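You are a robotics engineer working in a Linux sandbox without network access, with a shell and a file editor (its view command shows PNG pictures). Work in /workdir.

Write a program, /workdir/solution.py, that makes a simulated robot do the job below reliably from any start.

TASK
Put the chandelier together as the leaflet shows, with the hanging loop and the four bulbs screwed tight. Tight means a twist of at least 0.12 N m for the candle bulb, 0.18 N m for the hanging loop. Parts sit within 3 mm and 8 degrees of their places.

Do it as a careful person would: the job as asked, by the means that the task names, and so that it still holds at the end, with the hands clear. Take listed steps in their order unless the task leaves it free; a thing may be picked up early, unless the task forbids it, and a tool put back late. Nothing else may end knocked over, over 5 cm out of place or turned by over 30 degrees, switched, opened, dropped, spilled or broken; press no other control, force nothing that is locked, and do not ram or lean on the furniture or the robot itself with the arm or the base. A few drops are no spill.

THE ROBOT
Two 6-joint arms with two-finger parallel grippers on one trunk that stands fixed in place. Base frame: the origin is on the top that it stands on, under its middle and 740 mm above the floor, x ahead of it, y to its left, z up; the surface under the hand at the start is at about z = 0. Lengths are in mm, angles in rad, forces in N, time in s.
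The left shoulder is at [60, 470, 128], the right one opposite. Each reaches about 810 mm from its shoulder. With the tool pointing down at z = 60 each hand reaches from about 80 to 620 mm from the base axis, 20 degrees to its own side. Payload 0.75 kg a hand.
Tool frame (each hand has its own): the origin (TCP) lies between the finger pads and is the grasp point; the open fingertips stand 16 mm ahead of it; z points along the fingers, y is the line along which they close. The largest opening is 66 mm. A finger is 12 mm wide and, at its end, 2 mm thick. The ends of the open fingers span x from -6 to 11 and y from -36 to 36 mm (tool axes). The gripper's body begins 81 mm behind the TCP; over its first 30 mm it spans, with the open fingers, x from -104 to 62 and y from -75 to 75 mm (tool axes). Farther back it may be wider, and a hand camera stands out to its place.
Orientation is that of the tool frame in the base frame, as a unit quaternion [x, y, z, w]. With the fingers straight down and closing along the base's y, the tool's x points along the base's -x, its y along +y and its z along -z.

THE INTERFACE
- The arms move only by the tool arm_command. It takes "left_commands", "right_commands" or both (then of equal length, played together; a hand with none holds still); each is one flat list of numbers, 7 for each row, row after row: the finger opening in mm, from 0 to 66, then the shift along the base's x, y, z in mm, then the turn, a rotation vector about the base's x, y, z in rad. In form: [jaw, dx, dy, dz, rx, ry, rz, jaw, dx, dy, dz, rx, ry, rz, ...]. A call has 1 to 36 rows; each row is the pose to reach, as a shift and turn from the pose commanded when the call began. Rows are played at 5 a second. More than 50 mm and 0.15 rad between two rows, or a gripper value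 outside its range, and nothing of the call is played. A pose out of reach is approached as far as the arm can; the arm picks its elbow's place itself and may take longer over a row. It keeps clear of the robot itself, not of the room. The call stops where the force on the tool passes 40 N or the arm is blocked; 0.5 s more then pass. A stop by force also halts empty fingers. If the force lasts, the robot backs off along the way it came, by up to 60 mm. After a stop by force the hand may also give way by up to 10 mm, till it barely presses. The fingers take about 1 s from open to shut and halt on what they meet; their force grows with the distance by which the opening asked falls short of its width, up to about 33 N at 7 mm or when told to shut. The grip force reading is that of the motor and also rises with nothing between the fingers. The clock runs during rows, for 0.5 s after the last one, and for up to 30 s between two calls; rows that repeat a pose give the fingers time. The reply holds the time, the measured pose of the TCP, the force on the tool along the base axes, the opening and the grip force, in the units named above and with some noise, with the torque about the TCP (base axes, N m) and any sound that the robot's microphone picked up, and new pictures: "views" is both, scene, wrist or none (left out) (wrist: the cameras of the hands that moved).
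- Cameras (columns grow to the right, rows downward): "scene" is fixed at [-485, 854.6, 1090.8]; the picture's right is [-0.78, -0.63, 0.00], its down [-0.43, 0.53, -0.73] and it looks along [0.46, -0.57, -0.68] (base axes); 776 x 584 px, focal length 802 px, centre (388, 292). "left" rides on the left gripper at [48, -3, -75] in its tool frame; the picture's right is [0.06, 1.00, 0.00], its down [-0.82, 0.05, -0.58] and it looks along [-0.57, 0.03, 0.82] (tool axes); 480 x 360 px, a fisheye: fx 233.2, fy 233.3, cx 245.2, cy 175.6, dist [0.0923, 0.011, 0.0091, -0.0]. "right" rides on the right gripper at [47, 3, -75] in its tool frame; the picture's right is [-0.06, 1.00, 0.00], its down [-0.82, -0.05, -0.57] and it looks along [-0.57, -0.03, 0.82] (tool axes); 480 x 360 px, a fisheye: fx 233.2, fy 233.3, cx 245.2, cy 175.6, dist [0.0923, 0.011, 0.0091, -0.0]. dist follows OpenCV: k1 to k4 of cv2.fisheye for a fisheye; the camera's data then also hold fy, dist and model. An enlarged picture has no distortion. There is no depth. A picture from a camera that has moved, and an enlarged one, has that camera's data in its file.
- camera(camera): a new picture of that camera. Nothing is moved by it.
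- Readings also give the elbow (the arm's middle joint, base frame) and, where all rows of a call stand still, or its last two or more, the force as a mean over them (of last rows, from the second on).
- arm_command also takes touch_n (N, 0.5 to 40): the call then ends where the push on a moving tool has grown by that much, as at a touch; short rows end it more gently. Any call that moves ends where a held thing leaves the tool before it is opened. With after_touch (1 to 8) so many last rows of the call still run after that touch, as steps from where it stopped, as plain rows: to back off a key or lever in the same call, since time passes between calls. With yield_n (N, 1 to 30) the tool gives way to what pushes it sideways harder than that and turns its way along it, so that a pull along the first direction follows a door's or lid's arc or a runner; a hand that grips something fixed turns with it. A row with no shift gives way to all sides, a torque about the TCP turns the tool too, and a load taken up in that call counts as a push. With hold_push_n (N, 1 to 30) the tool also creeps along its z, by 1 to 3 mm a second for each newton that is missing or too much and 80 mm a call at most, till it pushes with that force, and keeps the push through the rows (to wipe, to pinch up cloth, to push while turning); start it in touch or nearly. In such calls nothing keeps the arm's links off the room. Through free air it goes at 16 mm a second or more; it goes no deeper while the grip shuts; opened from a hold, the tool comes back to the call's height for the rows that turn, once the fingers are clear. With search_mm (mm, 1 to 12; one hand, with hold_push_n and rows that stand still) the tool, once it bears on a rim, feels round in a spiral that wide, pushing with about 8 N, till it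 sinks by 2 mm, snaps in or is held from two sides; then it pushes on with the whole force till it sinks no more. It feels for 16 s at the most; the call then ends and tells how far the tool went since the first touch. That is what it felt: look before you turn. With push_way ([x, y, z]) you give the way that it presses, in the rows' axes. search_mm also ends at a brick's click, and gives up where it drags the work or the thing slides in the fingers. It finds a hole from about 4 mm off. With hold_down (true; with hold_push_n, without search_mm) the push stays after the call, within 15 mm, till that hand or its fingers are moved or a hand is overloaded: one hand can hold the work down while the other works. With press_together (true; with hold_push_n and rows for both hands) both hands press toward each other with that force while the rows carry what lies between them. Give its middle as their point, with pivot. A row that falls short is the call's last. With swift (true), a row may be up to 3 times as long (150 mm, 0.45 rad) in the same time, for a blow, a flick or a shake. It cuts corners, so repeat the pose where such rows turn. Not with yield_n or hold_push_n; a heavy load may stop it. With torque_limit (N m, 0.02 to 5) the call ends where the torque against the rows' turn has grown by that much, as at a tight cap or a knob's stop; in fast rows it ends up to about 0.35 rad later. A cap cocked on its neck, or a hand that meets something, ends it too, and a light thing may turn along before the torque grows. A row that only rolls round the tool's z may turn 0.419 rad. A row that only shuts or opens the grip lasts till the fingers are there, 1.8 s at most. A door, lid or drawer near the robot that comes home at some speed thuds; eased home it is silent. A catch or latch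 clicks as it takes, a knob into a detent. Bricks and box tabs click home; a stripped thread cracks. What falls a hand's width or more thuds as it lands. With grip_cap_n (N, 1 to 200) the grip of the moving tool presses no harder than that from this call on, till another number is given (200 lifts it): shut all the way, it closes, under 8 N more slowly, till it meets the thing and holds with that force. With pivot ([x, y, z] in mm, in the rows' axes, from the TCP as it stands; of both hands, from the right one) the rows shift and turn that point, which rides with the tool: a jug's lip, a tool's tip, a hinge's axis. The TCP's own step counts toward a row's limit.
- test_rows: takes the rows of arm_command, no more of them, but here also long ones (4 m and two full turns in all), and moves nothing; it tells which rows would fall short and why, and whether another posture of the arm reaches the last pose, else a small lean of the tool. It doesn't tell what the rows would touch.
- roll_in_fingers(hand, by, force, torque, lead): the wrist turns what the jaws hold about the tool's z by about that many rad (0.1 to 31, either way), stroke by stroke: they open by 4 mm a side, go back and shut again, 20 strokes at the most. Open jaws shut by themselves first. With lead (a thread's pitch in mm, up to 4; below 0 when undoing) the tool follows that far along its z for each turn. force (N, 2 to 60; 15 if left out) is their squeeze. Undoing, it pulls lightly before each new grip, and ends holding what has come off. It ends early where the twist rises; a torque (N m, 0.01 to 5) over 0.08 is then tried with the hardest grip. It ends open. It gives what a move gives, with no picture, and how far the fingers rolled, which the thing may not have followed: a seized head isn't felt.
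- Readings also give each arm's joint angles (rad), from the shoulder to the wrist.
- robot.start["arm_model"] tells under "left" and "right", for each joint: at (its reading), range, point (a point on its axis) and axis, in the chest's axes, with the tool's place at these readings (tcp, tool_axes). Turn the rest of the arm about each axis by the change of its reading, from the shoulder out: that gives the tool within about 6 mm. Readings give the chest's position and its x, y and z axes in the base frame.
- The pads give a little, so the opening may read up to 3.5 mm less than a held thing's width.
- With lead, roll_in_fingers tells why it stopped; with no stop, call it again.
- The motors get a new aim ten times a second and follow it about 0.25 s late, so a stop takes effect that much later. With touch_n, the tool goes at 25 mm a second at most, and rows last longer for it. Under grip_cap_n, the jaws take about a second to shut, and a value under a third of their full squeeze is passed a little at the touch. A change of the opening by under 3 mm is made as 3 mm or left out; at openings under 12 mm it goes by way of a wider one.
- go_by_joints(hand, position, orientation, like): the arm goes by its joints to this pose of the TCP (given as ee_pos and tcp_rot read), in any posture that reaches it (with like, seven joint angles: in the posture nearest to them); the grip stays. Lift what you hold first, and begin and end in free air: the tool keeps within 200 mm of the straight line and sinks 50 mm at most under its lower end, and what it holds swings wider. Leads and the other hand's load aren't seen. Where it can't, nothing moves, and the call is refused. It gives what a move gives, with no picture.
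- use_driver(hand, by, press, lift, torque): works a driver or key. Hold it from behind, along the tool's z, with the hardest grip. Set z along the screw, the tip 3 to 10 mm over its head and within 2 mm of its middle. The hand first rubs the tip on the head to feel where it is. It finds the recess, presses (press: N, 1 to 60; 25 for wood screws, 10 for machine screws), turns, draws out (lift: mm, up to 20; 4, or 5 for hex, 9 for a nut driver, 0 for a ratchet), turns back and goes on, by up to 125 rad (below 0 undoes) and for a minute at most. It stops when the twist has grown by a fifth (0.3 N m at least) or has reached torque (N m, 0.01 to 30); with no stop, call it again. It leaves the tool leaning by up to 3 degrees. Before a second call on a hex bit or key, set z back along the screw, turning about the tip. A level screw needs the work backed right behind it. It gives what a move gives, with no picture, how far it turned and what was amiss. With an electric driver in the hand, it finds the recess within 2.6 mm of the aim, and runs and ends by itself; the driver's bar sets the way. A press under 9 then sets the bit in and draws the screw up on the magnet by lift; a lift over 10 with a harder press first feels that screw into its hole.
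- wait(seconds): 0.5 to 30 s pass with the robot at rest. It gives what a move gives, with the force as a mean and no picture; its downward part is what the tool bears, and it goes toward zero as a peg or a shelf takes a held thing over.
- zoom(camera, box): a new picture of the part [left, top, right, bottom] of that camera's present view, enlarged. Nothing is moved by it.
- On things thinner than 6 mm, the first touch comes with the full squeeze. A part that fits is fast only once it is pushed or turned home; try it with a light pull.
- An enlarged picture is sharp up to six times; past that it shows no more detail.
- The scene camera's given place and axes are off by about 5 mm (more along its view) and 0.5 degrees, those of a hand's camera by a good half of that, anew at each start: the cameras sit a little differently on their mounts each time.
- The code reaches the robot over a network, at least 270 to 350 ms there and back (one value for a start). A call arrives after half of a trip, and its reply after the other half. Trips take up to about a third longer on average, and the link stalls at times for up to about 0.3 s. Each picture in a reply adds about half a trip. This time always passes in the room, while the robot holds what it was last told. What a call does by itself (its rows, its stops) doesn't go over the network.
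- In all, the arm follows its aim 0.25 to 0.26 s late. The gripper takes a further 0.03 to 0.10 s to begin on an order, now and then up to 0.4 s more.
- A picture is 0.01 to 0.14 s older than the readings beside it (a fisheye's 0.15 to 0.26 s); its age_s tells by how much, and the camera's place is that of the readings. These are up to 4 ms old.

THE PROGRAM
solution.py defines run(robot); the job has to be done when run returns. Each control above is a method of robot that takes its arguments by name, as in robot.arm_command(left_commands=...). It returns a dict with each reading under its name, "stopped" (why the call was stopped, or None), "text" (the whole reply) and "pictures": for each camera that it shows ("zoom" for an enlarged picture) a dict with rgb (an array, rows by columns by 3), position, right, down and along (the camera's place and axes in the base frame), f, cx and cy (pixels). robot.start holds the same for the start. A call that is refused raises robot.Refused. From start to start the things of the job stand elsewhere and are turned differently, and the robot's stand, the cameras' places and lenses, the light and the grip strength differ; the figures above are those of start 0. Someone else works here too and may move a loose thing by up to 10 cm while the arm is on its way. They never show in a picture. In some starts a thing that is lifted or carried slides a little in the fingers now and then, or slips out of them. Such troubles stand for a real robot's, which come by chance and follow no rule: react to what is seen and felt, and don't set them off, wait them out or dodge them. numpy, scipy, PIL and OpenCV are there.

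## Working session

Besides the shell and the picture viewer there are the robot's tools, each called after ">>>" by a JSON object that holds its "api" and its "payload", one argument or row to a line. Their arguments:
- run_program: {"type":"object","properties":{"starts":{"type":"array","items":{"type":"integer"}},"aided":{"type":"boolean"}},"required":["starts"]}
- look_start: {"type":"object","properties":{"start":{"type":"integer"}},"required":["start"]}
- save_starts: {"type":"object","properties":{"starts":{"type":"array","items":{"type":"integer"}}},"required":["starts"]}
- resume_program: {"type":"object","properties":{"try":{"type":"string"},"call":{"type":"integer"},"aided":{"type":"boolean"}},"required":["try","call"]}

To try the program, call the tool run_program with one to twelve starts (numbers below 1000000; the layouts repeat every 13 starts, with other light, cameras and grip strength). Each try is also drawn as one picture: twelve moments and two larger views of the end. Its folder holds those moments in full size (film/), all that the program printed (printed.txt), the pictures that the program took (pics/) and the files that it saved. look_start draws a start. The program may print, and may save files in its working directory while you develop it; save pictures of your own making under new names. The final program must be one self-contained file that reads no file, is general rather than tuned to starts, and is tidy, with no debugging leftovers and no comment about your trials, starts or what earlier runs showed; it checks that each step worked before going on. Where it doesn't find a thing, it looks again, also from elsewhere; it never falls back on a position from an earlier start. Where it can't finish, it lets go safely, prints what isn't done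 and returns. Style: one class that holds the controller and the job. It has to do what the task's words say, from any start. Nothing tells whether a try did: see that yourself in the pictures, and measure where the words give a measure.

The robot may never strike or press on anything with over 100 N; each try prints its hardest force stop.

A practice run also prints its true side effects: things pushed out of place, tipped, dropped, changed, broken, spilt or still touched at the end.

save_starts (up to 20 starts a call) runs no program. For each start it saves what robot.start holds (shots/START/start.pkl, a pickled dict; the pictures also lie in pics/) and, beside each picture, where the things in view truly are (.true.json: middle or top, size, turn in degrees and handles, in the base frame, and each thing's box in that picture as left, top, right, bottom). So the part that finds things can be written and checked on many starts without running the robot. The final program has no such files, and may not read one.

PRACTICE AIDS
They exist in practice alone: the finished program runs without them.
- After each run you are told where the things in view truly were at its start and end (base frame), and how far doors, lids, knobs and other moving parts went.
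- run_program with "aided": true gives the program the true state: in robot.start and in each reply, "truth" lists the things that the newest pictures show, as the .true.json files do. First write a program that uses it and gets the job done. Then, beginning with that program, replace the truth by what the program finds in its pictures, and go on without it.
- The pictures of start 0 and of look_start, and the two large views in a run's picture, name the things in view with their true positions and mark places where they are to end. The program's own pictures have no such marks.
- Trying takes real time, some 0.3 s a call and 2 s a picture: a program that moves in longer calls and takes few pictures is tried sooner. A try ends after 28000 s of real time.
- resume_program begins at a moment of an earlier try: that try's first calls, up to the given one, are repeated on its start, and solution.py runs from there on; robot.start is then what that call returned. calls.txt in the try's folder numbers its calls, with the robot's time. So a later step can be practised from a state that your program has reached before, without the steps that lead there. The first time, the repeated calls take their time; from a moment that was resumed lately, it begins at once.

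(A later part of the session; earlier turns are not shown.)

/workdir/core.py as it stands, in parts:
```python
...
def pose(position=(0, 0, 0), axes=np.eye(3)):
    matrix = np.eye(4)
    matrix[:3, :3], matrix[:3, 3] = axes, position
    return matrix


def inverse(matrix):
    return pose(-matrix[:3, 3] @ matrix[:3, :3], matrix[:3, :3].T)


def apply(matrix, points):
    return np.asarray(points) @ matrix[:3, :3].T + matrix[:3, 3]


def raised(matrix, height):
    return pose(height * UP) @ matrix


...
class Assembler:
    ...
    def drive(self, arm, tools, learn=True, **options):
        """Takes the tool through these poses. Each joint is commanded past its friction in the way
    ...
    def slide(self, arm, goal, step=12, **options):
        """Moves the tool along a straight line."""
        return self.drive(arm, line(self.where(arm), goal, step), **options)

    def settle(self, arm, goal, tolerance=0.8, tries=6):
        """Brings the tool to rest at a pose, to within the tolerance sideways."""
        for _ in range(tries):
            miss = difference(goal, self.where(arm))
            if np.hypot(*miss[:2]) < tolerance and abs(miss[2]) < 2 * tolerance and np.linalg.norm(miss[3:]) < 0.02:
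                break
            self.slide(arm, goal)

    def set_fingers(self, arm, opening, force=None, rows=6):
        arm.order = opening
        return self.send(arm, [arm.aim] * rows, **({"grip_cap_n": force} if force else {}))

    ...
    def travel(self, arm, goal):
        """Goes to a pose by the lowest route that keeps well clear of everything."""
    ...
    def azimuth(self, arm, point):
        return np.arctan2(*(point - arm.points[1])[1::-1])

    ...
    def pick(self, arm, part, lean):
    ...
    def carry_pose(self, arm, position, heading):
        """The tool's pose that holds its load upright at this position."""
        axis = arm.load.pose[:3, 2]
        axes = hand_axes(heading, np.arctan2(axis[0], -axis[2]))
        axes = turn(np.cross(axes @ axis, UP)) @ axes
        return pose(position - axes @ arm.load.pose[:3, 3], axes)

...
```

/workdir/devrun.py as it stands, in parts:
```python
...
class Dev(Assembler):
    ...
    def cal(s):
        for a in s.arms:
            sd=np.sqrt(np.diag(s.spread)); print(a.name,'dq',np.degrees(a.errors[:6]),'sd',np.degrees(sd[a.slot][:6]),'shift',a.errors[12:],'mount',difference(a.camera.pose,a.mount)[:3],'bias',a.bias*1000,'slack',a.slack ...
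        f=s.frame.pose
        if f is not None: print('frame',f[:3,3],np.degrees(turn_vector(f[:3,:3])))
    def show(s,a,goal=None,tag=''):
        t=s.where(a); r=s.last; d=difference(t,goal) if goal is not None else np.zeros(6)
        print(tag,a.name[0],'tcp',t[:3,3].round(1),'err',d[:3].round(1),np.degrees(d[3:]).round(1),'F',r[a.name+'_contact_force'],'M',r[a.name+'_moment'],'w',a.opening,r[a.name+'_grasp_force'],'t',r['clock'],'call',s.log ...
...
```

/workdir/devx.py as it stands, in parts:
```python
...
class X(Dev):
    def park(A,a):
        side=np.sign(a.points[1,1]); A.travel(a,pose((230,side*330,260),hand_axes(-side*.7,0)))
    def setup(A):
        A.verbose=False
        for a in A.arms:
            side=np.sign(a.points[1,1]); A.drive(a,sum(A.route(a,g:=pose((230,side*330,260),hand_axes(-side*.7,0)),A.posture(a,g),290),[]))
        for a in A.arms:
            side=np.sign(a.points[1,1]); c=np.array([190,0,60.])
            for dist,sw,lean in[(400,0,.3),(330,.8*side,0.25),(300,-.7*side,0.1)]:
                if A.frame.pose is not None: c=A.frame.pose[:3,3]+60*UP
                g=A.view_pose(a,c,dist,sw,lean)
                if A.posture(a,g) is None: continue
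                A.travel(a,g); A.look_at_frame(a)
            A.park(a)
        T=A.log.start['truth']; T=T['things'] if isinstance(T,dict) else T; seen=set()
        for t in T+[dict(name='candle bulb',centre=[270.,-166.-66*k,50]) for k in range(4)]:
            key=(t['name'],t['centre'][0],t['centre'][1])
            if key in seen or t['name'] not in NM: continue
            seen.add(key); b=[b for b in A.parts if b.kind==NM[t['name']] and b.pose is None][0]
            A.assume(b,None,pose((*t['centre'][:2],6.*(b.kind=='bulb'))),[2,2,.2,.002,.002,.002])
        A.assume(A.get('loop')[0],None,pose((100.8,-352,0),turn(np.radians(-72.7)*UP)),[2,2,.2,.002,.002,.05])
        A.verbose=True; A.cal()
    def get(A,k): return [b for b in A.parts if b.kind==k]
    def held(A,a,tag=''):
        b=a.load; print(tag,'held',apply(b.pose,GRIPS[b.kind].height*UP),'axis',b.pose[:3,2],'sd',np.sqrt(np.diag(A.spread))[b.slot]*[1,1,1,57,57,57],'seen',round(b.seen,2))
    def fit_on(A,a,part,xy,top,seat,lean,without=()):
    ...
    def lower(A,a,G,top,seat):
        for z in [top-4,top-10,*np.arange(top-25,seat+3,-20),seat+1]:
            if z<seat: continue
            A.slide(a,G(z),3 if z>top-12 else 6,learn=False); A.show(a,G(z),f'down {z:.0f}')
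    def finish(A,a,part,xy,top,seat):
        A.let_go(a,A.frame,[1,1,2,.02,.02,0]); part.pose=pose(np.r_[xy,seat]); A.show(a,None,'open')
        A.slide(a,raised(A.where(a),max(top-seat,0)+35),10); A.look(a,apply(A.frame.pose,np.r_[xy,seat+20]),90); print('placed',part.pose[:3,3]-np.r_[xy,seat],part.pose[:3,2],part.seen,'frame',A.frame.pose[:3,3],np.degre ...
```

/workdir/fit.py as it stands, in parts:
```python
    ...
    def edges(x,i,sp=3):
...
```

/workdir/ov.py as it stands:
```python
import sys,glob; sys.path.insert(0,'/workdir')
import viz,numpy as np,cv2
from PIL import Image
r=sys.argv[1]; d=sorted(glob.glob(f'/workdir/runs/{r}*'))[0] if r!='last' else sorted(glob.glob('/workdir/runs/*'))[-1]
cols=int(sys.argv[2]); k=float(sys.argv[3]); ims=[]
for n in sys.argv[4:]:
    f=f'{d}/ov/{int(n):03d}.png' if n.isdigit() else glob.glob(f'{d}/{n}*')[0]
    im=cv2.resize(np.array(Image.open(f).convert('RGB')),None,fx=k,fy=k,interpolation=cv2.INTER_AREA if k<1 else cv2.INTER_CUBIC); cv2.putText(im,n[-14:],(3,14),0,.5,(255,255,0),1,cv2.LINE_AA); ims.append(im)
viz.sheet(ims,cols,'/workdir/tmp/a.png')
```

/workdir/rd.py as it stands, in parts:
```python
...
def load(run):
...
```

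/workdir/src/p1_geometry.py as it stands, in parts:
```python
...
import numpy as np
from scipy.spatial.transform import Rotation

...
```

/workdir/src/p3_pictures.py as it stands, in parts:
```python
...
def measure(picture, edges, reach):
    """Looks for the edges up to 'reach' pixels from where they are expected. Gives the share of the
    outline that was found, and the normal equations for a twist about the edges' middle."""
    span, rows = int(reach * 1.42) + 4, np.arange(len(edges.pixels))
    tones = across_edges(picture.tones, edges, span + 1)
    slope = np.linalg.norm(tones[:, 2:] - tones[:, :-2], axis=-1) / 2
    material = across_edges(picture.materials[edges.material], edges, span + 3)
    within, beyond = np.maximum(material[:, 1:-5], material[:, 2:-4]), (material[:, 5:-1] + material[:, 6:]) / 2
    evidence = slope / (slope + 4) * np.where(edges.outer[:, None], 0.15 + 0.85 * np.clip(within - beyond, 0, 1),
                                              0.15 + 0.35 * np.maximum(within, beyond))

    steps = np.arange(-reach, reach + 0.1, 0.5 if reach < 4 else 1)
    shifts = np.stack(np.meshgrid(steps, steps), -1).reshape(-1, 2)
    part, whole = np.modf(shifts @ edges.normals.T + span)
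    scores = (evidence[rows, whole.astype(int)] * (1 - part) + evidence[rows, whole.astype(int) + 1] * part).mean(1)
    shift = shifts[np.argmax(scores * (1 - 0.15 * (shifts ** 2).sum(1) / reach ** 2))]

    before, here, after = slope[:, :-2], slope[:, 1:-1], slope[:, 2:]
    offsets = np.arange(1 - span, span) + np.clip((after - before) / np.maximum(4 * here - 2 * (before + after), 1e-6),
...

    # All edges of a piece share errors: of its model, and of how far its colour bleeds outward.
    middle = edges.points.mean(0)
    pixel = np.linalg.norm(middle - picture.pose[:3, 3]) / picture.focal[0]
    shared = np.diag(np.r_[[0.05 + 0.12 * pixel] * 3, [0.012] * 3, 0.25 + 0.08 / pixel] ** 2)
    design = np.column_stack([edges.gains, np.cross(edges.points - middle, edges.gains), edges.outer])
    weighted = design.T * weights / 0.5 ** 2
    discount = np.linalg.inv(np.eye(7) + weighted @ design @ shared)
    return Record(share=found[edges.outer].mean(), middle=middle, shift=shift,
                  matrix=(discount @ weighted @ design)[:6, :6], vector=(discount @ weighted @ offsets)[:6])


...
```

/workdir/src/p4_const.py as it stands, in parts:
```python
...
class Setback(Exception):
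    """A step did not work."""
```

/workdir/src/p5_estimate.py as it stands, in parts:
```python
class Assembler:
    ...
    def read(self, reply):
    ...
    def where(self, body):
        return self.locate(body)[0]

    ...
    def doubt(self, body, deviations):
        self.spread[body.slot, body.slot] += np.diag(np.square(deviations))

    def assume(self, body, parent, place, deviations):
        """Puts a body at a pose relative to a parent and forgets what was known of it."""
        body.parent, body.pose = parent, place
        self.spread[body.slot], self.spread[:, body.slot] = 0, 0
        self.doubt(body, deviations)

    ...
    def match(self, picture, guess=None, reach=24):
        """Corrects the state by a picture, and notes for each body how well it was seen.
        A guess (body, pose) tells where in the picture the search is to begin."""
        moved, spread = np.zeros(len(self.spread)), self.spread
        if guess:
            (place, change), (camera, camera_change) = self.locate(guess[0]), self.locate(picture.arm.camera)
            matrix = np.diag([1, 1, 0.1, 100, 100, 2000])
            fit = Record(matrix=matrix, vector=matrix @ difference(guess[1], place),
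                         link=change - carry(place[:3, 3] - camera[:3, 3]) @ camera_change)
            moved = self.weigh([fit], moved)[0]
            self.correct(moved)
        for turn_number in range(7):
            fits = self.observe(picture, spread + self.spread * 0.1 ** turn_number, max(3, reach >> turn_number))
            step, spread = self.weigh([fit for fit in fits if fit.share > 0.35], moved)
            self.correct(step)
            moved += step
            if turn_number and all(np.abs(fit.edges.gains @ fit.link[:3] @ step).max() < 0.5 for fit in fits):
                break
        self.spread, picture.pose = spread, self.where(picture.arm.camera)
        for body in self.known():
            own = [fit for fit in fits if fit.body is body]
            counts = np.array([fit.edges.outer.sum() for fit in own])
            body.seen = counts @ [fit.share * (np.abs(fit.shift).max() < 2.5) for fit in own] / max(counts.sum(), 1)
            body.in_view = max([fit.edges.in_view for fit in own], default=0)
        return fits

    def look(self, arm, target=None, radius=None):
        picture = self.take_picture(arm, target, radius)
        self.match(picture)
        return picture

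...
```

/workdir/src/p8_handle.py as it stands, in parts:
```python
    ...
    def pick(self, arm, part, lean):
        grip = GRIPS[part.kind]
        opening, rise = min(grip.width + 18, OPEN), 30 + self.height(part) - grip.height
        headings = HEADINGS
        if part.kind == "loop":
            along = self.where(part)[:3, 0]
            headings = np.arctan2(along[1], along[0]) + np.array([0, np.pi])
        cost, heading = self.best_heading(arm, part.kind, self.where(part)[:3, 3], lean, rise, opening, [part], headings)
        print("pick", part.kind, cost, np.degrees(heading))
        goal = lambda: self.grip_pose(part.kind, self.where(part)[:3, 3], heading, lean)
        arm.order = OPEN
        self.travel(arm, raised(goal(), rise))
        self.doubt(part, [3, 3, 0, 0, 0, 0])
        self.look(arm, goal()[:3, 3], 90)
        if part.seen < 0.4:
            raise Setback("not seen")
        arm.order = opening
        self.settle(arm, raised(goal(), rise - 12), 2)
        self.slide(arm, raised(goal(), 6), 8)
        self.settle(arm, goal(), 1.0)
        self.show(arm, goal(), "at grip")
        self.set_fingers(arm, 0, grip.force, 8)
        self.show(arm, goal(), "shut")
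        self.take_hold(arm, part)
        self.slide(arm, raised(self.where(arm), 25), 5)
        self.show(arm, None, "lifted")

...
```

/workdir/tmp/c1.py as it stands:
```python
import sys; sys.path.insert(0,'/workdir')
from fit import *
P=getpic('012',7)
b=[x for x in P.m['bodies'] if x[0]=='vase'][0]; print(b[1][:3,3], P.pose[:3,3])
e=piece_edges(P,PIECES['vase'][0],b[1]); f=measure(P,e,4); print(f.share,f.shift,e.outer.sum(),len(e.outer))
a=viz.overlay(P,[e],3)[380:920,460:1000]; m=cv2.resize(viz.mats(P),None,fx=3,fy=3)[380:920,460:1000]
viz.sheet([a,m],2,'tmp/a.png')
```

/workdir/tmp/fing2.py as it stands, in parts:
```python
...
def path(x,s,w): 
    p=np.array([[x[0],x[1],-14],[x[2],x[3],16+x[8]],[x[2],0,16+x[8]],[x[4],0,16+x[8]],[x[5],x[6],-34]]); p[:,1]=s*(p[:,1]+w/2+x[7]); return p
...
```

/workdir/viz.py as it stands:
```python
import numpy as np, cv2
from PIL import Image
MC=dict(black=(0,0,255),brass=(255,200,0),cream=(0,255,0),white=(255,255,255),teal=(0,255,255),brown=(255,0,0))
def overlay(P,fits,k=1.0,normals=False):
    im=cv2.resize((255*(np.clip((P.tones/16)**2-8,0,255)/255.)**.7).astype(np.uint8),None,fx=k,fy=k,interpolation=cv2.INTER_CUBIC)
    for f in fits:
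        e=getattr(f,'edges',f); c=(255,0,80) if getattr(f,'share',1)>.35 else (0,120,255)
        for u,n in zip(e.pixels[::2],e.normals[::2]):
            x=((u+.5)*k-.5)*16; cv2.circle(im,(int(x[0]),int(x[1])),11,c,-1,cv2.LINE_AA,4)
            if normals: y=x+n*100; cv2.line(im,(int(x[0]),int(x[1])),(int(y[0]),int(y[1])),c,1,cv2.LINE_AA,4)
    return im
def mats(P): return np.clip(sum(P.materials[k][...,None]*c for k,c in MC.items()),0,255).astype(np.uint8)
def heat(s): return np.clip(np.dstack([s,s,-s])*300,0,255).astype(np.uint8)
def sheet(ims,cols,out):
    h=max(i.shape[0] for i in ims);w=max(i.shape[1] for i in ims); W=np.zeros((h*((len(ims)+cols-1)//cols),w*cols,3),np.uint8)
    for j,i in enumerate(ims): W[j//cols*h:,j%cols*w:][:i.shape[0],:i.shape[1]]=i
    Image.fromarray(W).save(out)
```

View /workdir/tmp/a.png

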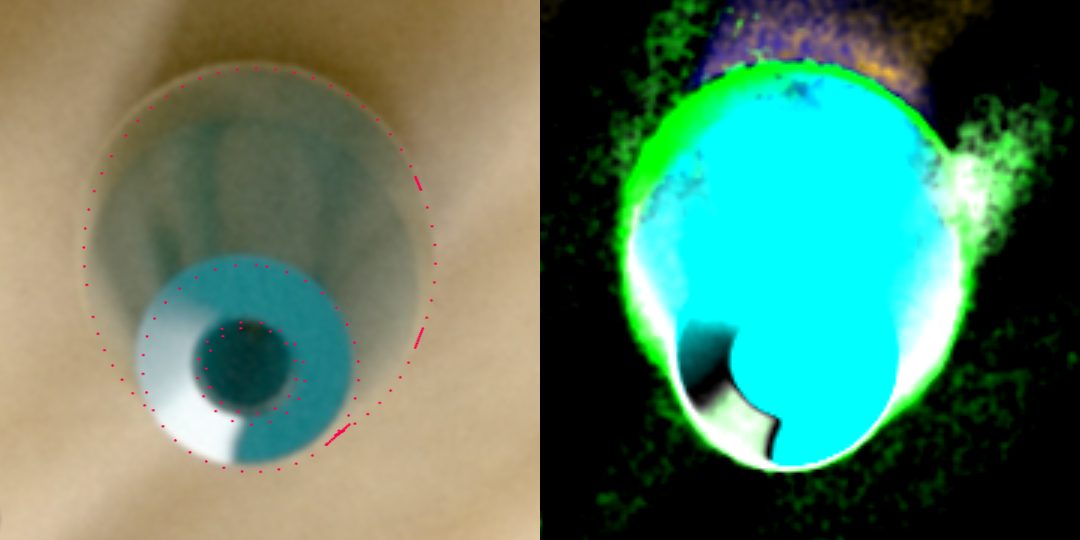

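```bash
cd /workdir && python - <<'E'
s=open('src/p3_pictures.py').read()
s=s.replace("""    evidence = slope / (slope + 4) * np.where(edges.outer[:, None], 0.15 + 0.85 * np.clip(within - beyond, 0, 1),
                                              0.15 + 0.35 * np.maximum(within, beyond))
""","""    deeper = maximum_filter1d(material, 7, axis=1, origin=3)[:, 2:-4]
    likeness = np.where(edges.outer[:, None], np.clip(np.maximum(within, 0.6 * deeper) - beyond, 0, 1),
                        0.6 * np.maximum(within, beyond))
    evidence = slope / (slope + 4) * (0.2 + 0.8 * likeness)
""")
s=s.replace("Record(share=found[edges.outer].mean(),","Record(share=np.average(found, weights=1 + edges.outer),")
open('src/p3_pictures.py','w').write(s)
s=open('src/p1_geometry.py').read()
s=s.replace("from scipy.spatial","from scipy.ndimage import maximum_filter1d\nfrom scipy.spatial")
open('src/p1_geometry.py','w').write(s)
s=open('src/p5_estimate.py').read()
s=s.replace("fit.share > 0.35]","fit.share > 0.3]")
open('src/p5_estimate.py','w').write(s)
s=open('src/p8_handle.py').read()
s=s.replace("""        if part.seen < 0.4:
            raise Setback("not seen")
""","")
open('src/p8_handle.py','w').write(s)
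s=open('devx.py').read()
s=s.replace("[2,2,.2,.002,.002,.002])","[4,4,.2,.002,.002,.002])").replace("[2,2,.2,.002,.002,.05]","[4,4,.2,.002,.002,.05]")
open('devx.py','w').write(s)
E
./build.sh; python tmp/c1.py; python -c "
from scipy.ndimage import maximum_filter1d as m; import numpy as np
a=np.zeros(12);a[4]=1;print(m(a,7,origin=3))"
```

```text
[  64. -161.    0.] [  92.53 -196.56  185.09]
0.3889980353634578 [-2.29 -2.88] 201 308
[1. 1. 0. 0. 1. 1. 1. 1. 1. 1. 1. 0.]
```

>>> {"api": "run_program", "payload": {
  "starts": [9],
  "aided": true
}}

```text
start 9: the program crashed; ended at 80 s after 25 calls; force stops 0; side effects: chand vase is still touched; picture: runs/013_start9/film.png
truly, at the start (base frame, mm): drip dish middle [10.0, 116.0, 9.0], turned -95.0 degrees; candle collar middle [250.0, 192.0, 8.0], turned -120.0 degrees; candle sleeve middle [133.0, -180.0, 25.0], turned -72.0 degrees; drip dish middle [45.0, 327.0, 9.0], turned -71.0 degrees; candle collar middle [232.0, 300.0, 8.0], turned -80.0 degrees; candle sleeve middle [155.0, -129.0, 25.0], turned -120.0 degrees; drip dish middle [123.0, 192.0, 9.0], turned -105.0 degrees; candle collar middle [337.0, 317.0, 8.0], turned -98.0 degrees; candle sleeve middle [116.0, -274.0, 25.0], turned -107.0 degrees; drip dish middle [152.0, 304.0, 9.0], turned -83.0 degrees; candle collar middle [184.0, 447.0, 8.0], turned -100.0 degrees; candle sleeve middle [217.0, -344.0, 25.0], turned -106.0 degrees; center vase middle [64.0, -161.0, 34.0], turned -111.0 degrees; neck bead middle [42.0, -281.0, 14.0], turned -113.0 degrees; candle bulb middle [270.0, -166.0, 50.0], turned -90.0 degrees; candle bulb middle [270.0, -232.0, 50.0], turned -90.0 degrees
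truly, at the end (base frame, mm): drip dish middle [10.0, 116.0, 9.0], turned -95.0 degrees; candle collar middle [250.0, 192.0, 8.0], turned -120.0 degrees; candle sleeve middle [133.0, -180.0, 25.0], turned -72.0 degrees; drip dish middle [45.0, 327.0, 9.0], turned -71.0 degrees; candle collar middle [232.0, 300.0, 8.0], turned -80.0 degrees; candle sleeve middle [155.0, -129.0, 25.0], turned -120.0 degrees; drip dish middle [123.0, 192.0, 9.0], turned -105.0 degrees; candle collar middle [337.0, 317.0, 8.0], turned -98.0 degrees; candle sleeve middle [116.0, -274.0, 25.0], turned -107.0 degrees; drip dish middle [152.0, 304.0, 9.0], turned -83.0 degrees; candle collar middle [184.0, 447.0, 8.0], turned -100.0 degrees; candle sleeve middle [217.0, -344.0, 25.0], turned -106.0 degrees; center vase middle [65.0, -161.0, 58.0], turned -111.0 degrees; neck bead middle [42.0, -281.0, 14.0], turned -113.0 degrees; candle bulb middle [270.0, -166.0, 50.0], turned -90.0 degrees; candle bulb middle [270.0, -232.0, 50.0], turned -90.0 degrees
left dq [-1.17  0.61 -0.81  0.34  0.12  4.08] sd [0.36 0.31 0.46 0.16 0.4  0.33] shift [0.41 1.33 0.02] mount [-5.75 -3.39  2.78] bias [ 30.3    1.24  20.6  -22.62 -28.73  22.8 ] slack [5.  8.  7.  1.5 1.5 3. ]
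right dq [ 1.    0.44 -0.44 -3.08 -1.97  1.44] sd [0.35 0.36 0.55 0.18 0.46 0.35] shift [-0.49 -1.31 -1.39] mount [ 1.86  2.65 -4.06] bias [ 7.47  5.62  3.08 -5.85 -2.12  5.71] slack [5.  8.  7.  1.5 1.5 3. ]
frame [192.98  29.58   0.01] [0.01 0.01 0.63]
pick vase 0.10206253969253318 140.0
  pic 7 call 18 r frame:0.23 vase:0.40 bead:0.76 sleeve:0.79 sleeve:0.84 fing [0.85, 1.0]
at grip r tcp [  64.3 -158.4   33.3] err [-0.5  0.7  0.3] [0.1 0.1 0.3] F [0.0, 0.9, -2.0] M [-0.03, -0.03, -0.03] w 65.9 0.0 t 74.3 call 23
shut r tcp [  64.4 -158.    33.5] err [-0.4  1.1  0.5] [0.4 0.  0.4] F [0.5, 5.7, 0.2] M [-0.15, 0.0, -0.01] w 52.6 22.5 t 77.4 call 24
lifted r tcp [  64.8 -159.3   57.7] err [0. 0. 0.] [0. 0. 0.] F [-0.5, 0.3, -3.0] M [-0.03, -0.04, 0.02] w 52.6 22.7 t 80.1 call 25
place inf 0.0
before held [ 3.05  0.   10.5 ] axis [-0. -0. -1.] sd [1.5  0.3  1.5  0.57 2.28 0.  ] seen 0.4
Traceback (most recent call last):
  File "solution.py", line 6, in run
    b=A.get(k)[0]; A.pick(R,b,0); G=A.fit_on(R,b,(0,0),ROD_TOP,seat,0,A.get('vase')+[A.frame]); A.lower(R,G,ROD_TOP,seat); A.finish(R,b,(0,0),ROD_TOP,seat)
                                    ~~~~~~~~^^^^^^^^^^^^^^^^^^^^^^^^^^^^^^^^^^^^^^^^^^^^^^^^^^
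  File "/workdir/devx.py", line 34, in fit_on
    A.held(a,'before'); A.travel(a,G(top+22)); A.show(a,G(top+22),'hover')
                        ~~~~~~~~^^^^^^^^^^^^^
  File "/workdir/core.py", line 819, in travel
    raise Setback(f"the {arm.name} arm cannot reach {goal[:3, 3].round()}")
core.Setback: the right arm cannot reach [194.  29. 206.]
```

```bash
cd /workdir && cat > solution.py <<'E'
import sys; sys.path.insert(0,'/workdir')
from devx import *
def run(robot):
    A=X(robot); L,R=A.arms; A.setup()
    for k,seat in(('vase',42),('bead',110)):
        b=A.get(k)[0]; A.pick(R,b,.2); G=A.fit_on(R,b,(0,0),ROD_TOP,seat,.2,A.get('vase')+[A.frame]); A.lower(R,G,ROD_TOP,seat); A.finish(R,b,(0,0),ROD_TOP,seat)
    A.park(R); A.cal()
E
```

```text
(no output)
```

>>> {"api": "run_program", "payload": {
  "starts": [9],
  "aided": true
}}

```text
start 9: the program ran to its end; ended at 186 s after 70 calls; force stops 0; side effects: none; picture: runs/014_start9/film.png
truly, at the start (base frame, mm): drip dish middle [10.0, 116.0, 9.0], turned -95.0 degrees; candle collar middle [250.0, 192.0, 8.0], turned -120.0 degrees; candle sleeve middle [133.0, -180.0, 25.0], turned -72.0 degrees; drip dish middle [45.0, 327.0, 9.0], turned -71.0 degrees; candle collar middle [232.0, 300.0, 8.0], turned -80.0 degrees; candle sleeve middle [155.0, -129.0, 25.0], turned -120.0 degrees; drip dish middle [123.0, 192.0, 9.0], turned -105.0 degrees; candle collar middle [337.0, 317.0, 8.0], turned -98.0 degrees; candle sleeve middle [116.0, -274.0, 25.0], turned -107.0 degrees; drip dish middle [152.0, 304.0, 9.0], turned -83.0 degrees; candle collar middle [184.0, 447.0, 8.0], turned -100.0 degrees; candle sleeve middle [217.0, -344.0, 25.0], turned -106.0 degrees;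 center vase middle [64.0, -161.0, 34.0], turned -111.0 degrees; neck bead middle [42.0, -281.0, 14.0], turned -113.0 degrees; candle bulb middle [270.0, -166.0, 50.0], turned -90.0 degrees; candle bulb middle [270.0, -232.0, 50.0], turned -90.0 degrees
truly, at the end (base frame, mm): drip dish middle [10.0, 116.0, 9.0], turned -95.0 degrees; candle collar middle [250.0, 192.0, 8.0], turned -120.0 degrees; candle sleeve middle [133.0, -180.0, 25.0], turned -72.0 degrees; drip dish middle [45.0, 327.0, 9.0], turned -71.0 degrees; candle collar middle [232.0, 300.0, 8.0], turned -80.0 degrees; candle sleeve middle [155.0, -129.0, 25.0], turned -120.0 degrees; drip dish middle [123.0, 192.0, 9.0], turned -105.0 degrees; candle collar middle [337.0, 317.0, 8.0], turned -98.0 degrees; candle sleeve middle [116.0, -274.0, 25.0], turned -107.0 degrees; drip dish middle [152.0, 304.0, 9.0], turned -83.0 degrees; candle collar middle [184.0, 447.0, 8.0], turned -100.0 degrees; candle sleeve middle [217.0, -344.0, 25.0], turned -106.0 degrees; center vase middle [185.0, 29.0, 76.0], turned -62.0 degrees; neck bead middle [185.0, 30.0, 124.0], turned -53.0 degrees; candle bulb middle [270.0, -166.0, 50.0], turned -90.0 degrees; candle bulb middle [270.0, -232.0, 50.0], turned -90.0 degrees
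 -0.02, 0.0] w 33.9 19.1 t 132.4 call 45
lifted r tcp [  43.4 -280.    46.1] err [0. 0. 0.] [0. 0. 0.] F [1.2, -4.8, -1.1] M [0.09, -0.03, -0.02] w 33.9 19.2 t 135.1 call 46
place 0.12418365784227244 70.0
before held [2.73 0.   6.2 ] axis [-0.2   0.   -0.98] sd [1.5  0.3  1.5  0.57 2.28 0.  ] seen 0.73
hover r tcp [195.4  36.2 182.8] err [  8.8   5.1 -10.7] [0.9 0.6 0.5] F [-0.4, -2.4, 0.5] M [0.07, 0.04, 0.03] w 33.9 18.5 t 144.4 call 48
  pic 12 call 49 r frame:0.58 vase:0.62 bead:0.77 dish:0.84 dish:0.63 collar:0.88 collar:0.84 fing []
 held [ 3.17 -0.1   6.  ] axis [-0.21 -0.   -0.98] sd [0.31 0.18 0.3  0.42 0.68 0.  ] seen 0.77
above r tcp [186.5  31.9 174. ] err [ 0.5  0.3 -2.4] [-0.2  0.1  0. ] F [0.0, -1.1, -0.9] M [-0.03, 0.03, -0.01] w 33.9 18.9 t 155.5 call 55
  pic 13 call 56 r frame:0.71 vase:0.52 bead:0.72 dish:0.55 collar:0.85 collar:0.83 fing []
 held [ 3.28 -0.1   5.75] axis [-0.21 -0.   -0.98] sd [0.23 0.16 0.23 0.36 0.5  0.  ] seen 0.72
above r tcp [185.9  30.5 174.5] err [-0.2 -1.2  0.3] [-0.3 -0.   0.1] F [-1.8, -6.1, -2.9] M [0.06, 0.0, 0.0] w 33.9 19.4 t 166.4 call 62
down 147 r tcp [186.3  31.1 167.1] err [ 0.2 -0.6 -0.1] [-0.  -0.1 -0.4] F [0.4, 0.7, -0.7] M [0.12, 0.03, -0.02] w 33.9 19.3 t 168.4 call 63
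down 141 r tcp [185.5  31.2 162.5] err [-0.6 -0.5  1.3] [ 0.   0.1 -0.4] F [-2.3, -7.9, -3.8] M [0.1, 0.03, 0.01] w 33.9 19.1 t 170.3 call 64
down 126 r tcp [185.7  31.2 148.6] err [-0.4 -0.5  2.4] [ 0.2 -0.  -0.3] F [-1.0, -0.7, 0.0] M [-0.07, 0.01, -0.04] w 33.9 19.0 t 172.4 call 65
down 111 r tcp [185.7  31.4 133. ] err [-0.3 -0.3  1.5] [ 0.5 -0.1 -0.2] F [1.0, 2.4, 1.3] M [0.0, 0.02, 0.03] w 33.9 19.4 t 174.4 call 66
open r tcp [185.9  31.7 133. ] err [0. 0. 0.] [0. 0. 0.] F [1.2, 3.5, -0.2] M [-0.04, 0.04, 0.02] w 42.9 0.0 t 176.7 call 67
  pic 14 call 69 r frame:0.65 vase:0.52 bead:0.82 dish:0.67 collar:0.68 collar:0.82 collar:0.86 fing [1.0, 0.97]
placed [ 0.1  -0.18 -0.58] [ 0. -0.  1.] 0.8246153846153846 frame [184.98  29.39   0.32] [0.08 0.23 0.18]
left dq [-0.65  0.62 -0.78  0.5   0.17  4.16] sd [0.31 0.3  0.46 0.16 0.39 0.31] shift [-1.62  1.82  0.78] mount [-5.78 -3.39  2.76] bias [ 28.69   0.88  23.62 -27.43 -28.79  28.1 ] slack [5.  8.  7.  1.5 1.5 3. ]
right dq [ 1.04  0.43 -0.37 -2.89 -1.99  1.97] sd [0.21 0.16 0.28 0.12 0.23 0.19] shift [-7.1  -1.16 -0.98] mount [ 2.01  2.84 -4.44] bias [ 8.04  6.51  2.51 -4.94 -3.18  6.59] slack [ 5.58 10.32  8.39  0.6   1.78  2.23]
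frame [184.98  29.39   0.32] [0.08 0.23 0.18]
```

```bash
cd /workdir && sed -n 4,24p runs/014*/printed.txt; python ov.py 014 4 0.7 7 8 9 10 11 12 13 14
```

```text
pick vase 0.1143178906279543 20.0
  pic 7 call 18 r frame:0.70 vase:0.77 sleeve:0.94 sleeve:0.92 sleeve:0.94 bulb:0.49 bulb:0.91 fing [1.0, 1.0]
at grip r tcp [  65.1 -161.7   33.8] err [0.1 0.5 0.7] [ 0.1 -0.  -0. ] F [0.6, 1.2, -0.2] M [-0.09, 0.06, -0.03] w 65.9 0.2 t 71.8 call 21
shut r tcp [  64.9 -161.6   33.8] err [-0.1  0.6  0.6] [ 0.2  0.1 -0.1] F [-0.7, -0.3, -0.3] M [0.0, -0.04, 0.0] w 55.0 22.4 t 74.8 call 22
lifted r tcp [  64.6 -162.6   58.1] err [0. 0. 0.] [0. 0. 0.] F [0.7, -2.1, -3.0] M [0.04, 0.05, -0.01] w 55.0 22.7 t 77.5 call 23
place 0.16668204074813586 70.0
before held [ 2.25  0.   10.55] axis [-0.2   0.   -0.98] sd [1.5  0.3  1.5  0.57 2.28 0.  ] seen 0.77
hover r tcp [189.1  36.2 193.8] err [  2.1   5.2 -12.7] [-0.2  1.4  0.5] F [0.3, 2.0, -3.7] M [0.07, -0.08, -0.05] w 55.0 22.8 t 85.3 call 24
  pic 8 call 25 r frame:0.64 vase:0.52 dish:0.65 dish:0.89 collar:0.76 fing []
 held [ 2.43 -0.11 10.56] axis [-0.2  -0.   -0.98] sd [0.58 0.26 0.28 0.31 0.64 0.  ] seen 0.52
above r tcp [186.6  30.8 189. ] err [ 0.3  0.6 -0.5] [ 0.2 -0.1  0.1] F [4.3, 13.5, 1.3] M [-0.1, 0.07, -0.03] w 55.0 22.6 t 87.8 call 26
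  pic 9 call 27 r frame:0.73 vase:0.22 dish:0.70 dish:0.88 collar:0.56 fing []
 held [ 2.44 -0.11 10.56] axis [-0.2  -0.   -0.98] sd [0.58 0.26 0.28 0.31 0.64 0.  ] seen 0.22
above r tcp [186.6  29.6 187. ] err [ 0.  -0.5 -0.5] [-0.  -0.  -0.1] F [3.3, 12.9, 1.4] M [-0.13, 0.02, -0.05] w 55.0 22.2 t 90.3 call 28
down 147 r tcp [186.9  28.9 180.1] err [ 0.4 -1.2 -0.4] [-0.2 -0.2 -0. ] F [0.7, 2.9, -2.9] M [0.14, -0.06, -0.06] w 55.0 22.3 t 92.4 call 29
down 141 r tcp [187.   29.2 174.7] err [ 0.4 -1.   0.2] [-0.2 -0.2 -0. ] F [1.6, 6.7, -1.0] M [-0.04, -0.02, -0.04] w 55.0 22.5 t 94.3 call 30
down 126 r tcp [186.5  28.9 160.7] err [-0.  -1.3  1.2] [-0.1 -0.1  0. ] F [1.7, 4.9, -2.1] M [-0.07, 0.01, 0.01] w 55.0 22.3 t 96.4 call 31
down 106 r tcp [186.2  28.9 145.2] err [-0.3 -1.2  5.6] [ 0.3 -0.2  0. ] F [1.8, 2.1, -1.3] M [-0.02, 0.07, -0.05] w 55.0 23.0 t 98.7 call 32
down 86 r tcp [185.8  28.7 125.9] err [-0.6 -1.4  6.4] [ 0.6 -0.2  0.2] F [2.2, 4.6, -0.2] M [-0.1, 0.09, -0.01] w 55.0 22.6 t 101.2 call 33
down 66 r tcp [186.   28.6 107.4] err [-0.4 -1.5  7.9] [ 0.7 -0.3  0.2] F [-0.2, 1.2, -1.0] M [-0.04, 0.1, -0.03] w 55.0 22.6 t 103.7 call 34
down 46 r tcp [185.6  28.2  88.3] err [-0.7 -2.   8.7] [ 0.8 -0.2  0.3] F [-2.8, -5.1, -4.1] M [0.21, 0.01, -0.04] w 55.0 22.6 t 106.2 call 35
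```

View /workdir/tmp/a.png

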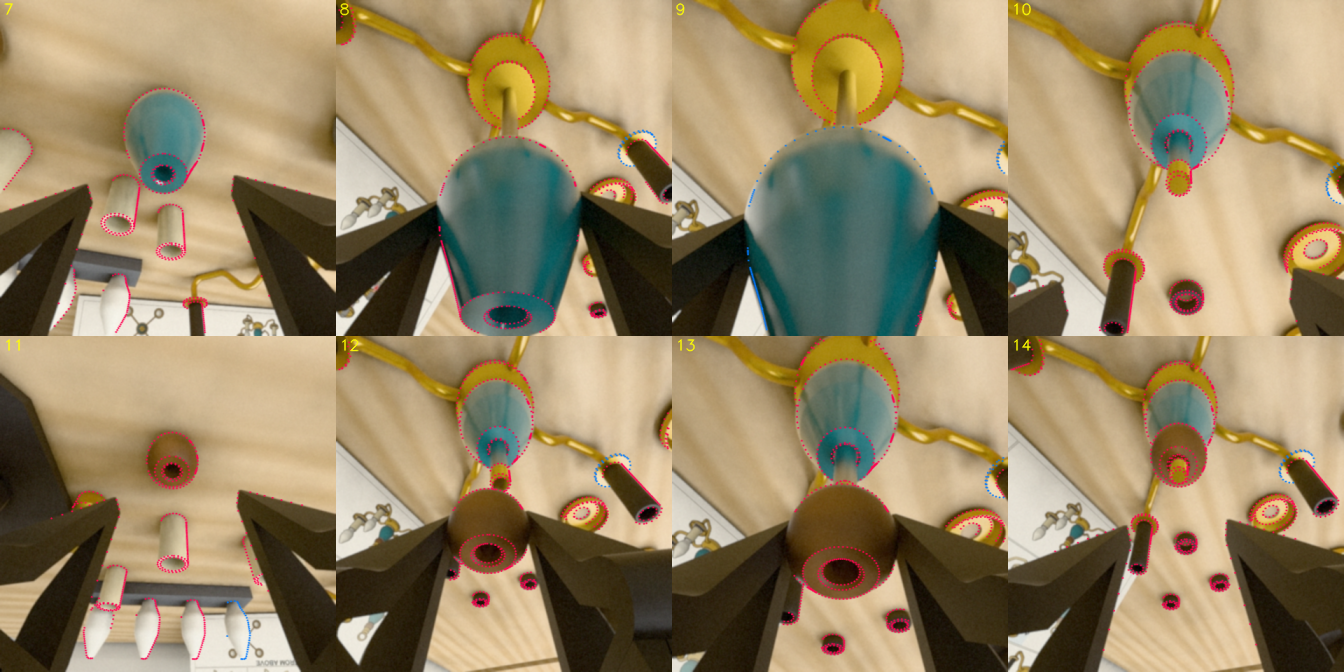

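```bash
cd /workdir && cat >> devx.py <<'E'
    def spin(A,a,xy,z,hd0,hd1,dz=0,parts=4,**opt):
        P=lambda z: apply(A.frame.pose,np.r_[xy,z])
        for k in range(parts):
            hs=np.linspace(hd0+(hd1-hd0)*k/parts,hd0+(hd1-hd0)*(k+1)/parts,int(abs(hd1-hd0)/parts/.13)+2)[1:]
            T=[A.carry_pose(a,P(z+dz*(h-hd0)/(hd1-hd0)),h) for h in hs]
            r=A.drive(a,T,learn=False,**opt); A.show(a,T[-1],f'spin {np.degrees(hs[-1]):.0f}')
            if 'sound' in r['text'].lower() or r['stopped']: print(r['text'])
            if r['stopped']: return True
E
cat > solution.py <<'E'
import sys; sys.path.insert(0,'/workdir')
from devx import *
def run(robot):
    A=X(robot); L,R=A.arms; A.setup(); A.verbose=False
    for k,seat in(('vase',42),('bead',110)):
        b=A.get(k)[0]; A.pick(R,b,.2); G=A.fit_on(R,b,(0,0),ROD_TOP,seat,.2,A.get('vase')+[A.frame]); A.lower(R,G,ROD_TOP,seat); A.finish(R,b,(0,0),ROD_TOP,seat)
    A.verbose=True; print('LOOP')
    a=R; b=A.get('loop')[0]; A.pick(R,b,0)
    P=lambda z: apply(A.frame.pose,np.r_[0,0,z]); hd=A.azimuth(R,P(0))+np.pi/2; top=ROD_TOP
    G=lambda z: A.carry_pose(a,P(z),hd)
    A.travel(a,G(top+16)); A.show(a,G(top+16),'hover'); print(a.joints)
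    A.doubt(b,[1,.1,1,.005,.03,0]); A.look(a,P(top+15),70); A.held(a)
    A.settle(a,G(top+5),.7); A.look(a,P(top+15),60); A.held(a); A.settle(a,G(top+3),.7); A.show(a,G(top+3),'above')
    for z in (top-3,top-7,top-11,top-15):
        A.slide(a,G(z),3,learn=False); A.show(a,G(z),f'down {z}'); print('  z',A.where(b)[2,3])
    pickle.dump(A.__dict__|dict(robot=None,log=None),open('state.pkl','wb')); print('STATE at call',A.log.n-1)
    A.look(a,P(top+15),60); A.held(a)
    z=A.where(b)[2,3]-3
    for k in range(8):
        st=A.spin(a,(0,0),z,hd,hd-np.pi,-1,2,torque_limit=.25); zz=A.where(b)[2,3]; print('stroke',k,'z',zz)
        A.set_fingers(a,52); A.show(a,None,'open')
        if st: break
        T=[A.carry_pose(a,P(zz),h) for h in np.linspace(hd-np.pi,hd,25)[1:]]; A.drive(a,T); A.settle(a,T[-1],1)
        A.set_fingers(a,0,30,8); A.show(a,T[-1],'shut'); A.doubt(b,[1,.1,2,.02,.03,.1]); A.look(a,P(top+15),60); A.held(a); z=A.where(b)[2,3]-3
    place=A.where(b); A.assume(b,A.frame,inverse(A.frame.pose)@place,[1,1,2,.02,.02,.2]); a.load=None
    A.slide(a,raised(A.where(a),25),10); A.look(a,P(150),70); print(b.pose[:3,3])
    A.park(R); A.cal()
E
```

```text
(no output)
```

>>> {"api": "run_program", "payload": {
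  "starts": [9],
  "aided": true
}}

```text
start 9: the program crashed; ended at 234 s after 97 calls; force stops 0; side effects: none; picture: runs/015_start9/film.png
truly, at the start (base frame, mm): drip dish middle [10.0, 116.0, 9.0], turned -95.0 degrees; candle collar middle [250.0, 192.0, 8.0], turned -120.0 degrees; candle sleeve middle [133.0, -180.0, 25.0], turned -72.0 degrees; drip dish middle [45.0, 327.0, 9.0], turned -71.0 degrees; candle collar middle [232.0, 300.0, 8.0], turned -80.0 degrees; candle sleeve middle [155.0, -129.0, 25.0], turned -120.0 degrees; drip dish middle [123.0, 192.0, 9.0], turned -105.0 degrees; candle collar middle [337.0, 317.0, 8.0], turned -98.0 degrees; candle sleeve middle [116.0, -274.0, 25.0], turned -107.0 degrees; drip dish middle [152.0, 304.0, 9.0], turned -83.0 degrees; candle collar middle [184.0, 447.0, 8.0], turned -100.0 degrees; candle sleeve middle [217.0, -344.0, 25.0], turned -106.0 degrees; center vase middle [64.0, -161.0, 34.0], turned -111.0 degrees; neck bead middle [42.0, -281.0, 14.0], turned -113.0 degrees; candle bulb middle [270.0, -166.0, 50.0], turned -90.0 degrees; candle bulb middle [270.0, -232.0, 50.0], turned -90.0 degrees
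truly, at the end (base frame, mm): drip dish middle [10.0, 116.0, 9.0], turned -95.0 degrees; candle collar middle [250.0, 192.0, 8.0], turned -120.0 degrees; candle sleeve middle [133.0, -180.0, 25.0], turned -72.0 degrees; drip dish middle [45.0, 327.0, 9.0], turned -71.0 degrees; candle collar middle [232.0, 300.0, 8.0], turned -80.0 degrees; candle sleeve middle [155.0, -129.0, 25.0], turned -120.0 degrees; drip dish middle [123.0, 192.0, 9.0], turned -105.0 degrees; candle collar middle [337.0, 317.0, 8.0], turned -98.0 degrees; candle sleeve middle [116.0, -274.0, 25.0], turned -107.0 degrees; drip dish middle [152.0, 304.0, 9.0], turned -83.0 degrees; candle collar middle [184.0, 447.0, 8.0], turned -100.0 degrees; candle sleeve middle [217.0, -344.0, 25.0], turned -106.0 degrees; center vase middle [185.0, 31.0, 76.0], turned -61.0 degrees; neck bead middle [184.0, 30.0, 124.0], turned -52.0 degrees; candle bulb middle [270.0, -166.0, 50.0], turned -90.0 degrees; candle bulb middle [270.0, -232.0, 50.0], turned -90.0 degrees
 6.9   4.8 -19.3] [-0.2  1.3  0.5] F [-1.2, -0.9, -1.4] M [0.05, -0.01, -0.1] w 33.9 18.9 t 169.7 call 63
 held [ 3.61 -0.14  6.8 ] axis [-0.21 -0.   -0.98] sd [0.32 0.18 0.33 0.42 0.69 0.  ] seen 0.74
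above r tcp [186.2  31.4 177.5] err [ 0.2 -0.5  0.3] [0.1 0.  0.1] F [-0.8, -2.2, -1.7] M [0.11, 0.02, 0.06] w 33.9 19.0 t 175.6 call 67
 held [ 3.83 -0.11  6.53] axis [-0.21 -0.   -0.98] sd [0.23 0.16 0.23 0.37 0.5  0.  ] seen 0.77
above r tcp [186.   31.6 175.6] err [-0.3 -0.5  0.6] [-0.  0.  0.] F [0.0, 0.6, -2.7] M [0.1, 0.03, 0.09] w 33.9 18.7 t 184.8 call 73
down 147 r tcp [185.7  33.  168.3] err [-0.6  0.9  0.4] [0.  0.1 0.1] F [1.4, 2.4, 0.6] M [-0.12, 0.11, 0.04] w 33.9 18.8 t 186.9 call 74
down 141 r tcp [186.   32.4 163.3] err [-0.3  0.3  1.3] [ 0.1 -0.1  0.1] F [3.6, 7.5, 1.7] M [-0.12, 0.06, 0.04] w 33.9 18.3 t 188.9 call 75
down 126 r tcp [185.7  32.2 149.7] err [-0.5  0.   2.7] [ 0.1  0.  -0.1] F [1.7, 4.9, 2.8] M [-0.04, 0.07, 0.07] w 33.9 19.6 t 191.0 call 76
down 111 r tcp [185.2  31.8 135.2] err [-1.  -0.3  2.9] [0.1 0.  0.2] F [0.7, 1.6, -0.8] M [-0.04, -0.03, 0.0] w 33.9 19.4 t 193.0 call 77
open r tcp [185.2  31.9 135.2] err [0. 0. 0.] [0. 0. 0.] F [1.3, 2.4, 0.7] M [-0.06, 0.07, 0.04] w 42.9 0.2 t 195.3 call 78
placed [-0.52 -0.17 -0.8 ] [ 0.   -0.01  1.  ] 0.8549382716049383 frame [185.28  29.35   0.21] [0.06 0.18 0.26]
LOOP
pick loop 3.617262009847231 107.30020486271461
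  pic 15 call 82 r loop:0.67 sleeve:0.51 sleeve:0.46 sleeve:0.55 sleeve:0.80 fing [1.0, 1.0]
at grip r tcp [ 117.8 -345.7  378.4] err [ 19.    4.8 359.4] [-1.4 -1.8 -1.2] F [-0.3, -3.4, -6.5] M [0.01, -0.01, -0.06] w 45.2 0.1 t 227.9 call 95
shut r tcp [ 117.3 -344.9  379.2] err [ 18.5   5.6 360.2] [-1.3 -2.1 -0.7] F [-1.4, 0.5, -3.1] M [-0.08, -0.04, -0.06] w 0.0 21.5 t 231.0 call 96
lifted r tcp [ 117.1 -356.1  378.8] err [0. 0. 0.] [0. 0. 0.] F [0.5, 2.6, 3.7] M [0.0, 0.04, 0.02] w 0.0 21.6 t 233.7 call 97
Traceback (most recent call last):
  File "solution.py", line 11, in run
    A.travel(a,G(top+16)); A.show(a,G(top+16),'hover'); print(a.joints)
    ~~~~~~~~^^^^^^^^^^^^^
  File "/workdir/core.py", line 819, in travel
    raise Setback(f"the {arm.name} arm cannot reach {goal[:3, 3].round()}")
core.Setback: the right arm cannot reach [186.  29. 545.]
```

```bash
cd /workdir && sed -n '/LOOP/,$p' runs/015*/printed.txt | cut -c1-210 | head -60
```

```text
LOOP
pick loop 3.617262009847231 107.30020486271461
  pic 15 call 82 r loop:0.67 sleeve:0.51 sleeve:0.46 sleeve:0.55 sleeve:0.80 fing [1.0, 1.0]
at grip r tcp [ 117.8 -345.7  378.4] err [ 19.    4.8 359.4] [-1.4 -1.8 -1.2] F [-0.3, -3.4, -6.5] M [0.01, -0.01, -0.06] w 45.2 0.1 t 227.9 call 95
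shut r tcp [ 117.3 -344.9  379.2] err [ 18.5   5.6 360.2] [-1.3 -2.1 -0.7] F [-1.4, 0.5, -3.1] M [-0.08, -0.04, -0.06] w 0.0 21.5 t 231.0 call 96
lifted r tcp [ 117.1 -356.1  378.8] err [0. 0. 0.] [0. 0. 0.] F [0.5, 2.6, 3.7] M [0.0, 0.04, 0.02] w 0.0 21.6 t 233.7 call 97
Traceback (most recent call last):
  File "solution.py", line 11, in run
    A.travel(a,G(top+16)); A.show(a,G(top+16),'hover'); print(a.joints)
    ~~~~~~~~^^^^^^^^^^^^^
  File "/workdir/core.py", line 819, in travel
    raise Setback(f"the {arm.name} arm cannot reach {goal[:3, 3].round()}")
core.Setback: the right arm cannot reach [186.  29. 545.]
```

```bash
cd /workdir && cat > calls.py <<'E'
import sys,rd,numpy as np
np.set_printoptions(suppress=True,linewidth=200,precision=2)
L=rd.load(sys.argv[1]); a,b=int(sys.argv[2]),int(sys.argv[3]); txt=len(sys.argv)>4
for n,name,kw,r in L:
    if a<=n<=b and name!='note':
        h=[k[:-9] for k in kw if k.endswith('_commands')] or [kw.get('hand') or kw.get('camera')]; h=h[0]
        rows=np.reshape(kw.get(f'{h}_commands',np.zeros(7)),(-1,7))
        if f'{h}_ee_pos' in r: print(n,name[:6],h[0],len(rows),rows[-1],'->',r[h+'_ee_pos'],np.array(r[h+'_joint angles'])[[0,1,3,4,5,6]],r[h+'_contact_force'],r['stopped'] or '')
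        else: print(n,name,kw)
        if txt: print(r['text'])
E
python calls.py 15 80 90;  python calls.py 15 83 83 t | cut -c1-400
```

```text
80 zoom {'camera': 'right', 'box': [110, 0, 369, 258]}
81 arm_co r 31 [  66.    -90.6  -375.9  -120.84   -0.17    0.01    0.65] -> [98.1, -353.1, 104.7] [ 1.16 -0.75  2.61  0.06  1.31 -0.74] [-1.2, 3.7, -0.1] 
82 zoom {'camera': 'right', 'box': [122, 0, 367, 244]}
83 arm_co r 5 [ 44.8   -2.88  -1.33 -21.83  -0.02  -0.01  -0.01] -> [98.8, -352.7, 104.7] [ 1.16 -0.75  2.61  0.06  1.31 -0.73] [2.7, 0.2, 3.0] 
84 arm_co r 5 [ 44.8   -4.25  -4.27 -21.    -0.02  -0.    -0.  ] -> [97.9, -352.5, 103.1] [ 1.17 -0.75  2.61  0.06  1.3  -0.72] [2.8, 1.1, 2.7] 
85 arm_co r 5 [ 44.8   -3.81  -6.41 -18.59  -0.02  -0.    -0.  ] -> [97.8, -352.6, 102.9] [ 1.17 -0.75  2.61  0.06  1.3  -0.72] [1.3, -0.4, 2.3] 
86 arm_co r 5 [ 44.8   -2.36  -4.73 -10.58  -0.01  -0.     0.  ] -> [97.8, -352.7, 102.8] [ 1.17 -0.75  2.61  0.06  1.3  -0.72] [1.7, 0.6, 1.7] 
87 arm_co r 5 [ 44.8   -2.28  -5.26 -10.03  -0.01  -0.    -0.  ] -> [97.8, -352.8, 102.7] [ 1.17 -0.75  2.61  0.06  1.3  -0.72] [1.5, 0.3, 3.0] 
88 arm_co r 5 [44.8  -2.29 -5.86 -9.55 -0.01 -0.   -0.  ] -> [97.7, -352.8, 102.6] [ 1.17 -0.75  2.61  0.06  1.3  -0.72] [1.3, 0.1, 1.8] 
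89 arm_co r 13 [ 44.8   -7.39 -31.71 -47.99  -0.01  -0.    -0.  ] -> [97.6, -352.8, 102.4] [ 1.17 -0.75  2.61  0.06  1.3  -0.72] [1.7, 0.2, 1.6] 
90 arm_co r 10 [ 44.8  -11.76 -56.91 -25.79  -0.02  -0.     0.  ] -> [97.6, -352.9, 102.3] [ 1.17 -0.75  2.61  0.06  1.3  -0.72] [0.1, 0.1, 0.8] 
83 arm_co r 5 [ 44.8   -2.88  -1.33 -21.83  -0.02  -0.01  -0.01] -> [98.8, -352.7, 104.7] [ 1.16 -0.75  2.61  0.06  1.31 -0.73] [2.7, 0.2, 3.0] 
clock: 208.3
left_ee_pos: [231.6, 337.3, 261.6]
left_tcp_rot: [0.374, 0.927, -0.003, 0.018]
left_contact_force: [-0.6, 1.1, 0.5]
left_moment: [-0.01, 0.01, 0.0]
left_gripper_width: 65.9
left_grasp_force: 0.0
left_joint angles: [0.663, -0.485, 0.0, 1.923, -0.005, 1.67, -0.105]
left_elbow: [-9.1, 524.1, 421.1]
right_ee_pos: [98.8, -352.7, 104.7]
right_tcp_rot: [0.806, -0.591, -0.025, 0.015]
right_contact_force: [2.7, 0.2, 3.0]
right_moment: [-0.03, 0.11, 0.06]
right_gripper_width: 45.2
right_grasp_force: 0.2
right_joint angles: [1.162, -0.75, 0.0, 2.606, 0.058, 1.307, -0.73]
right_elbow: [-4.0, -617.9, 387.8]
right hand out of reach, approached as far as the arm can: row 1 (row 1: the arm would meet the robot's body; short by 12.0 mm and 0.017 rad)
right joints allow a turn about the tool's z of: [3.665, -2.269]
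chest position: [0.1, -0.2, 127.9]
chest axes: [[1.0, 0.0, 0.0], [0.0, 1.0, 0.0], [0.0, 0.0, 1.0]]
```

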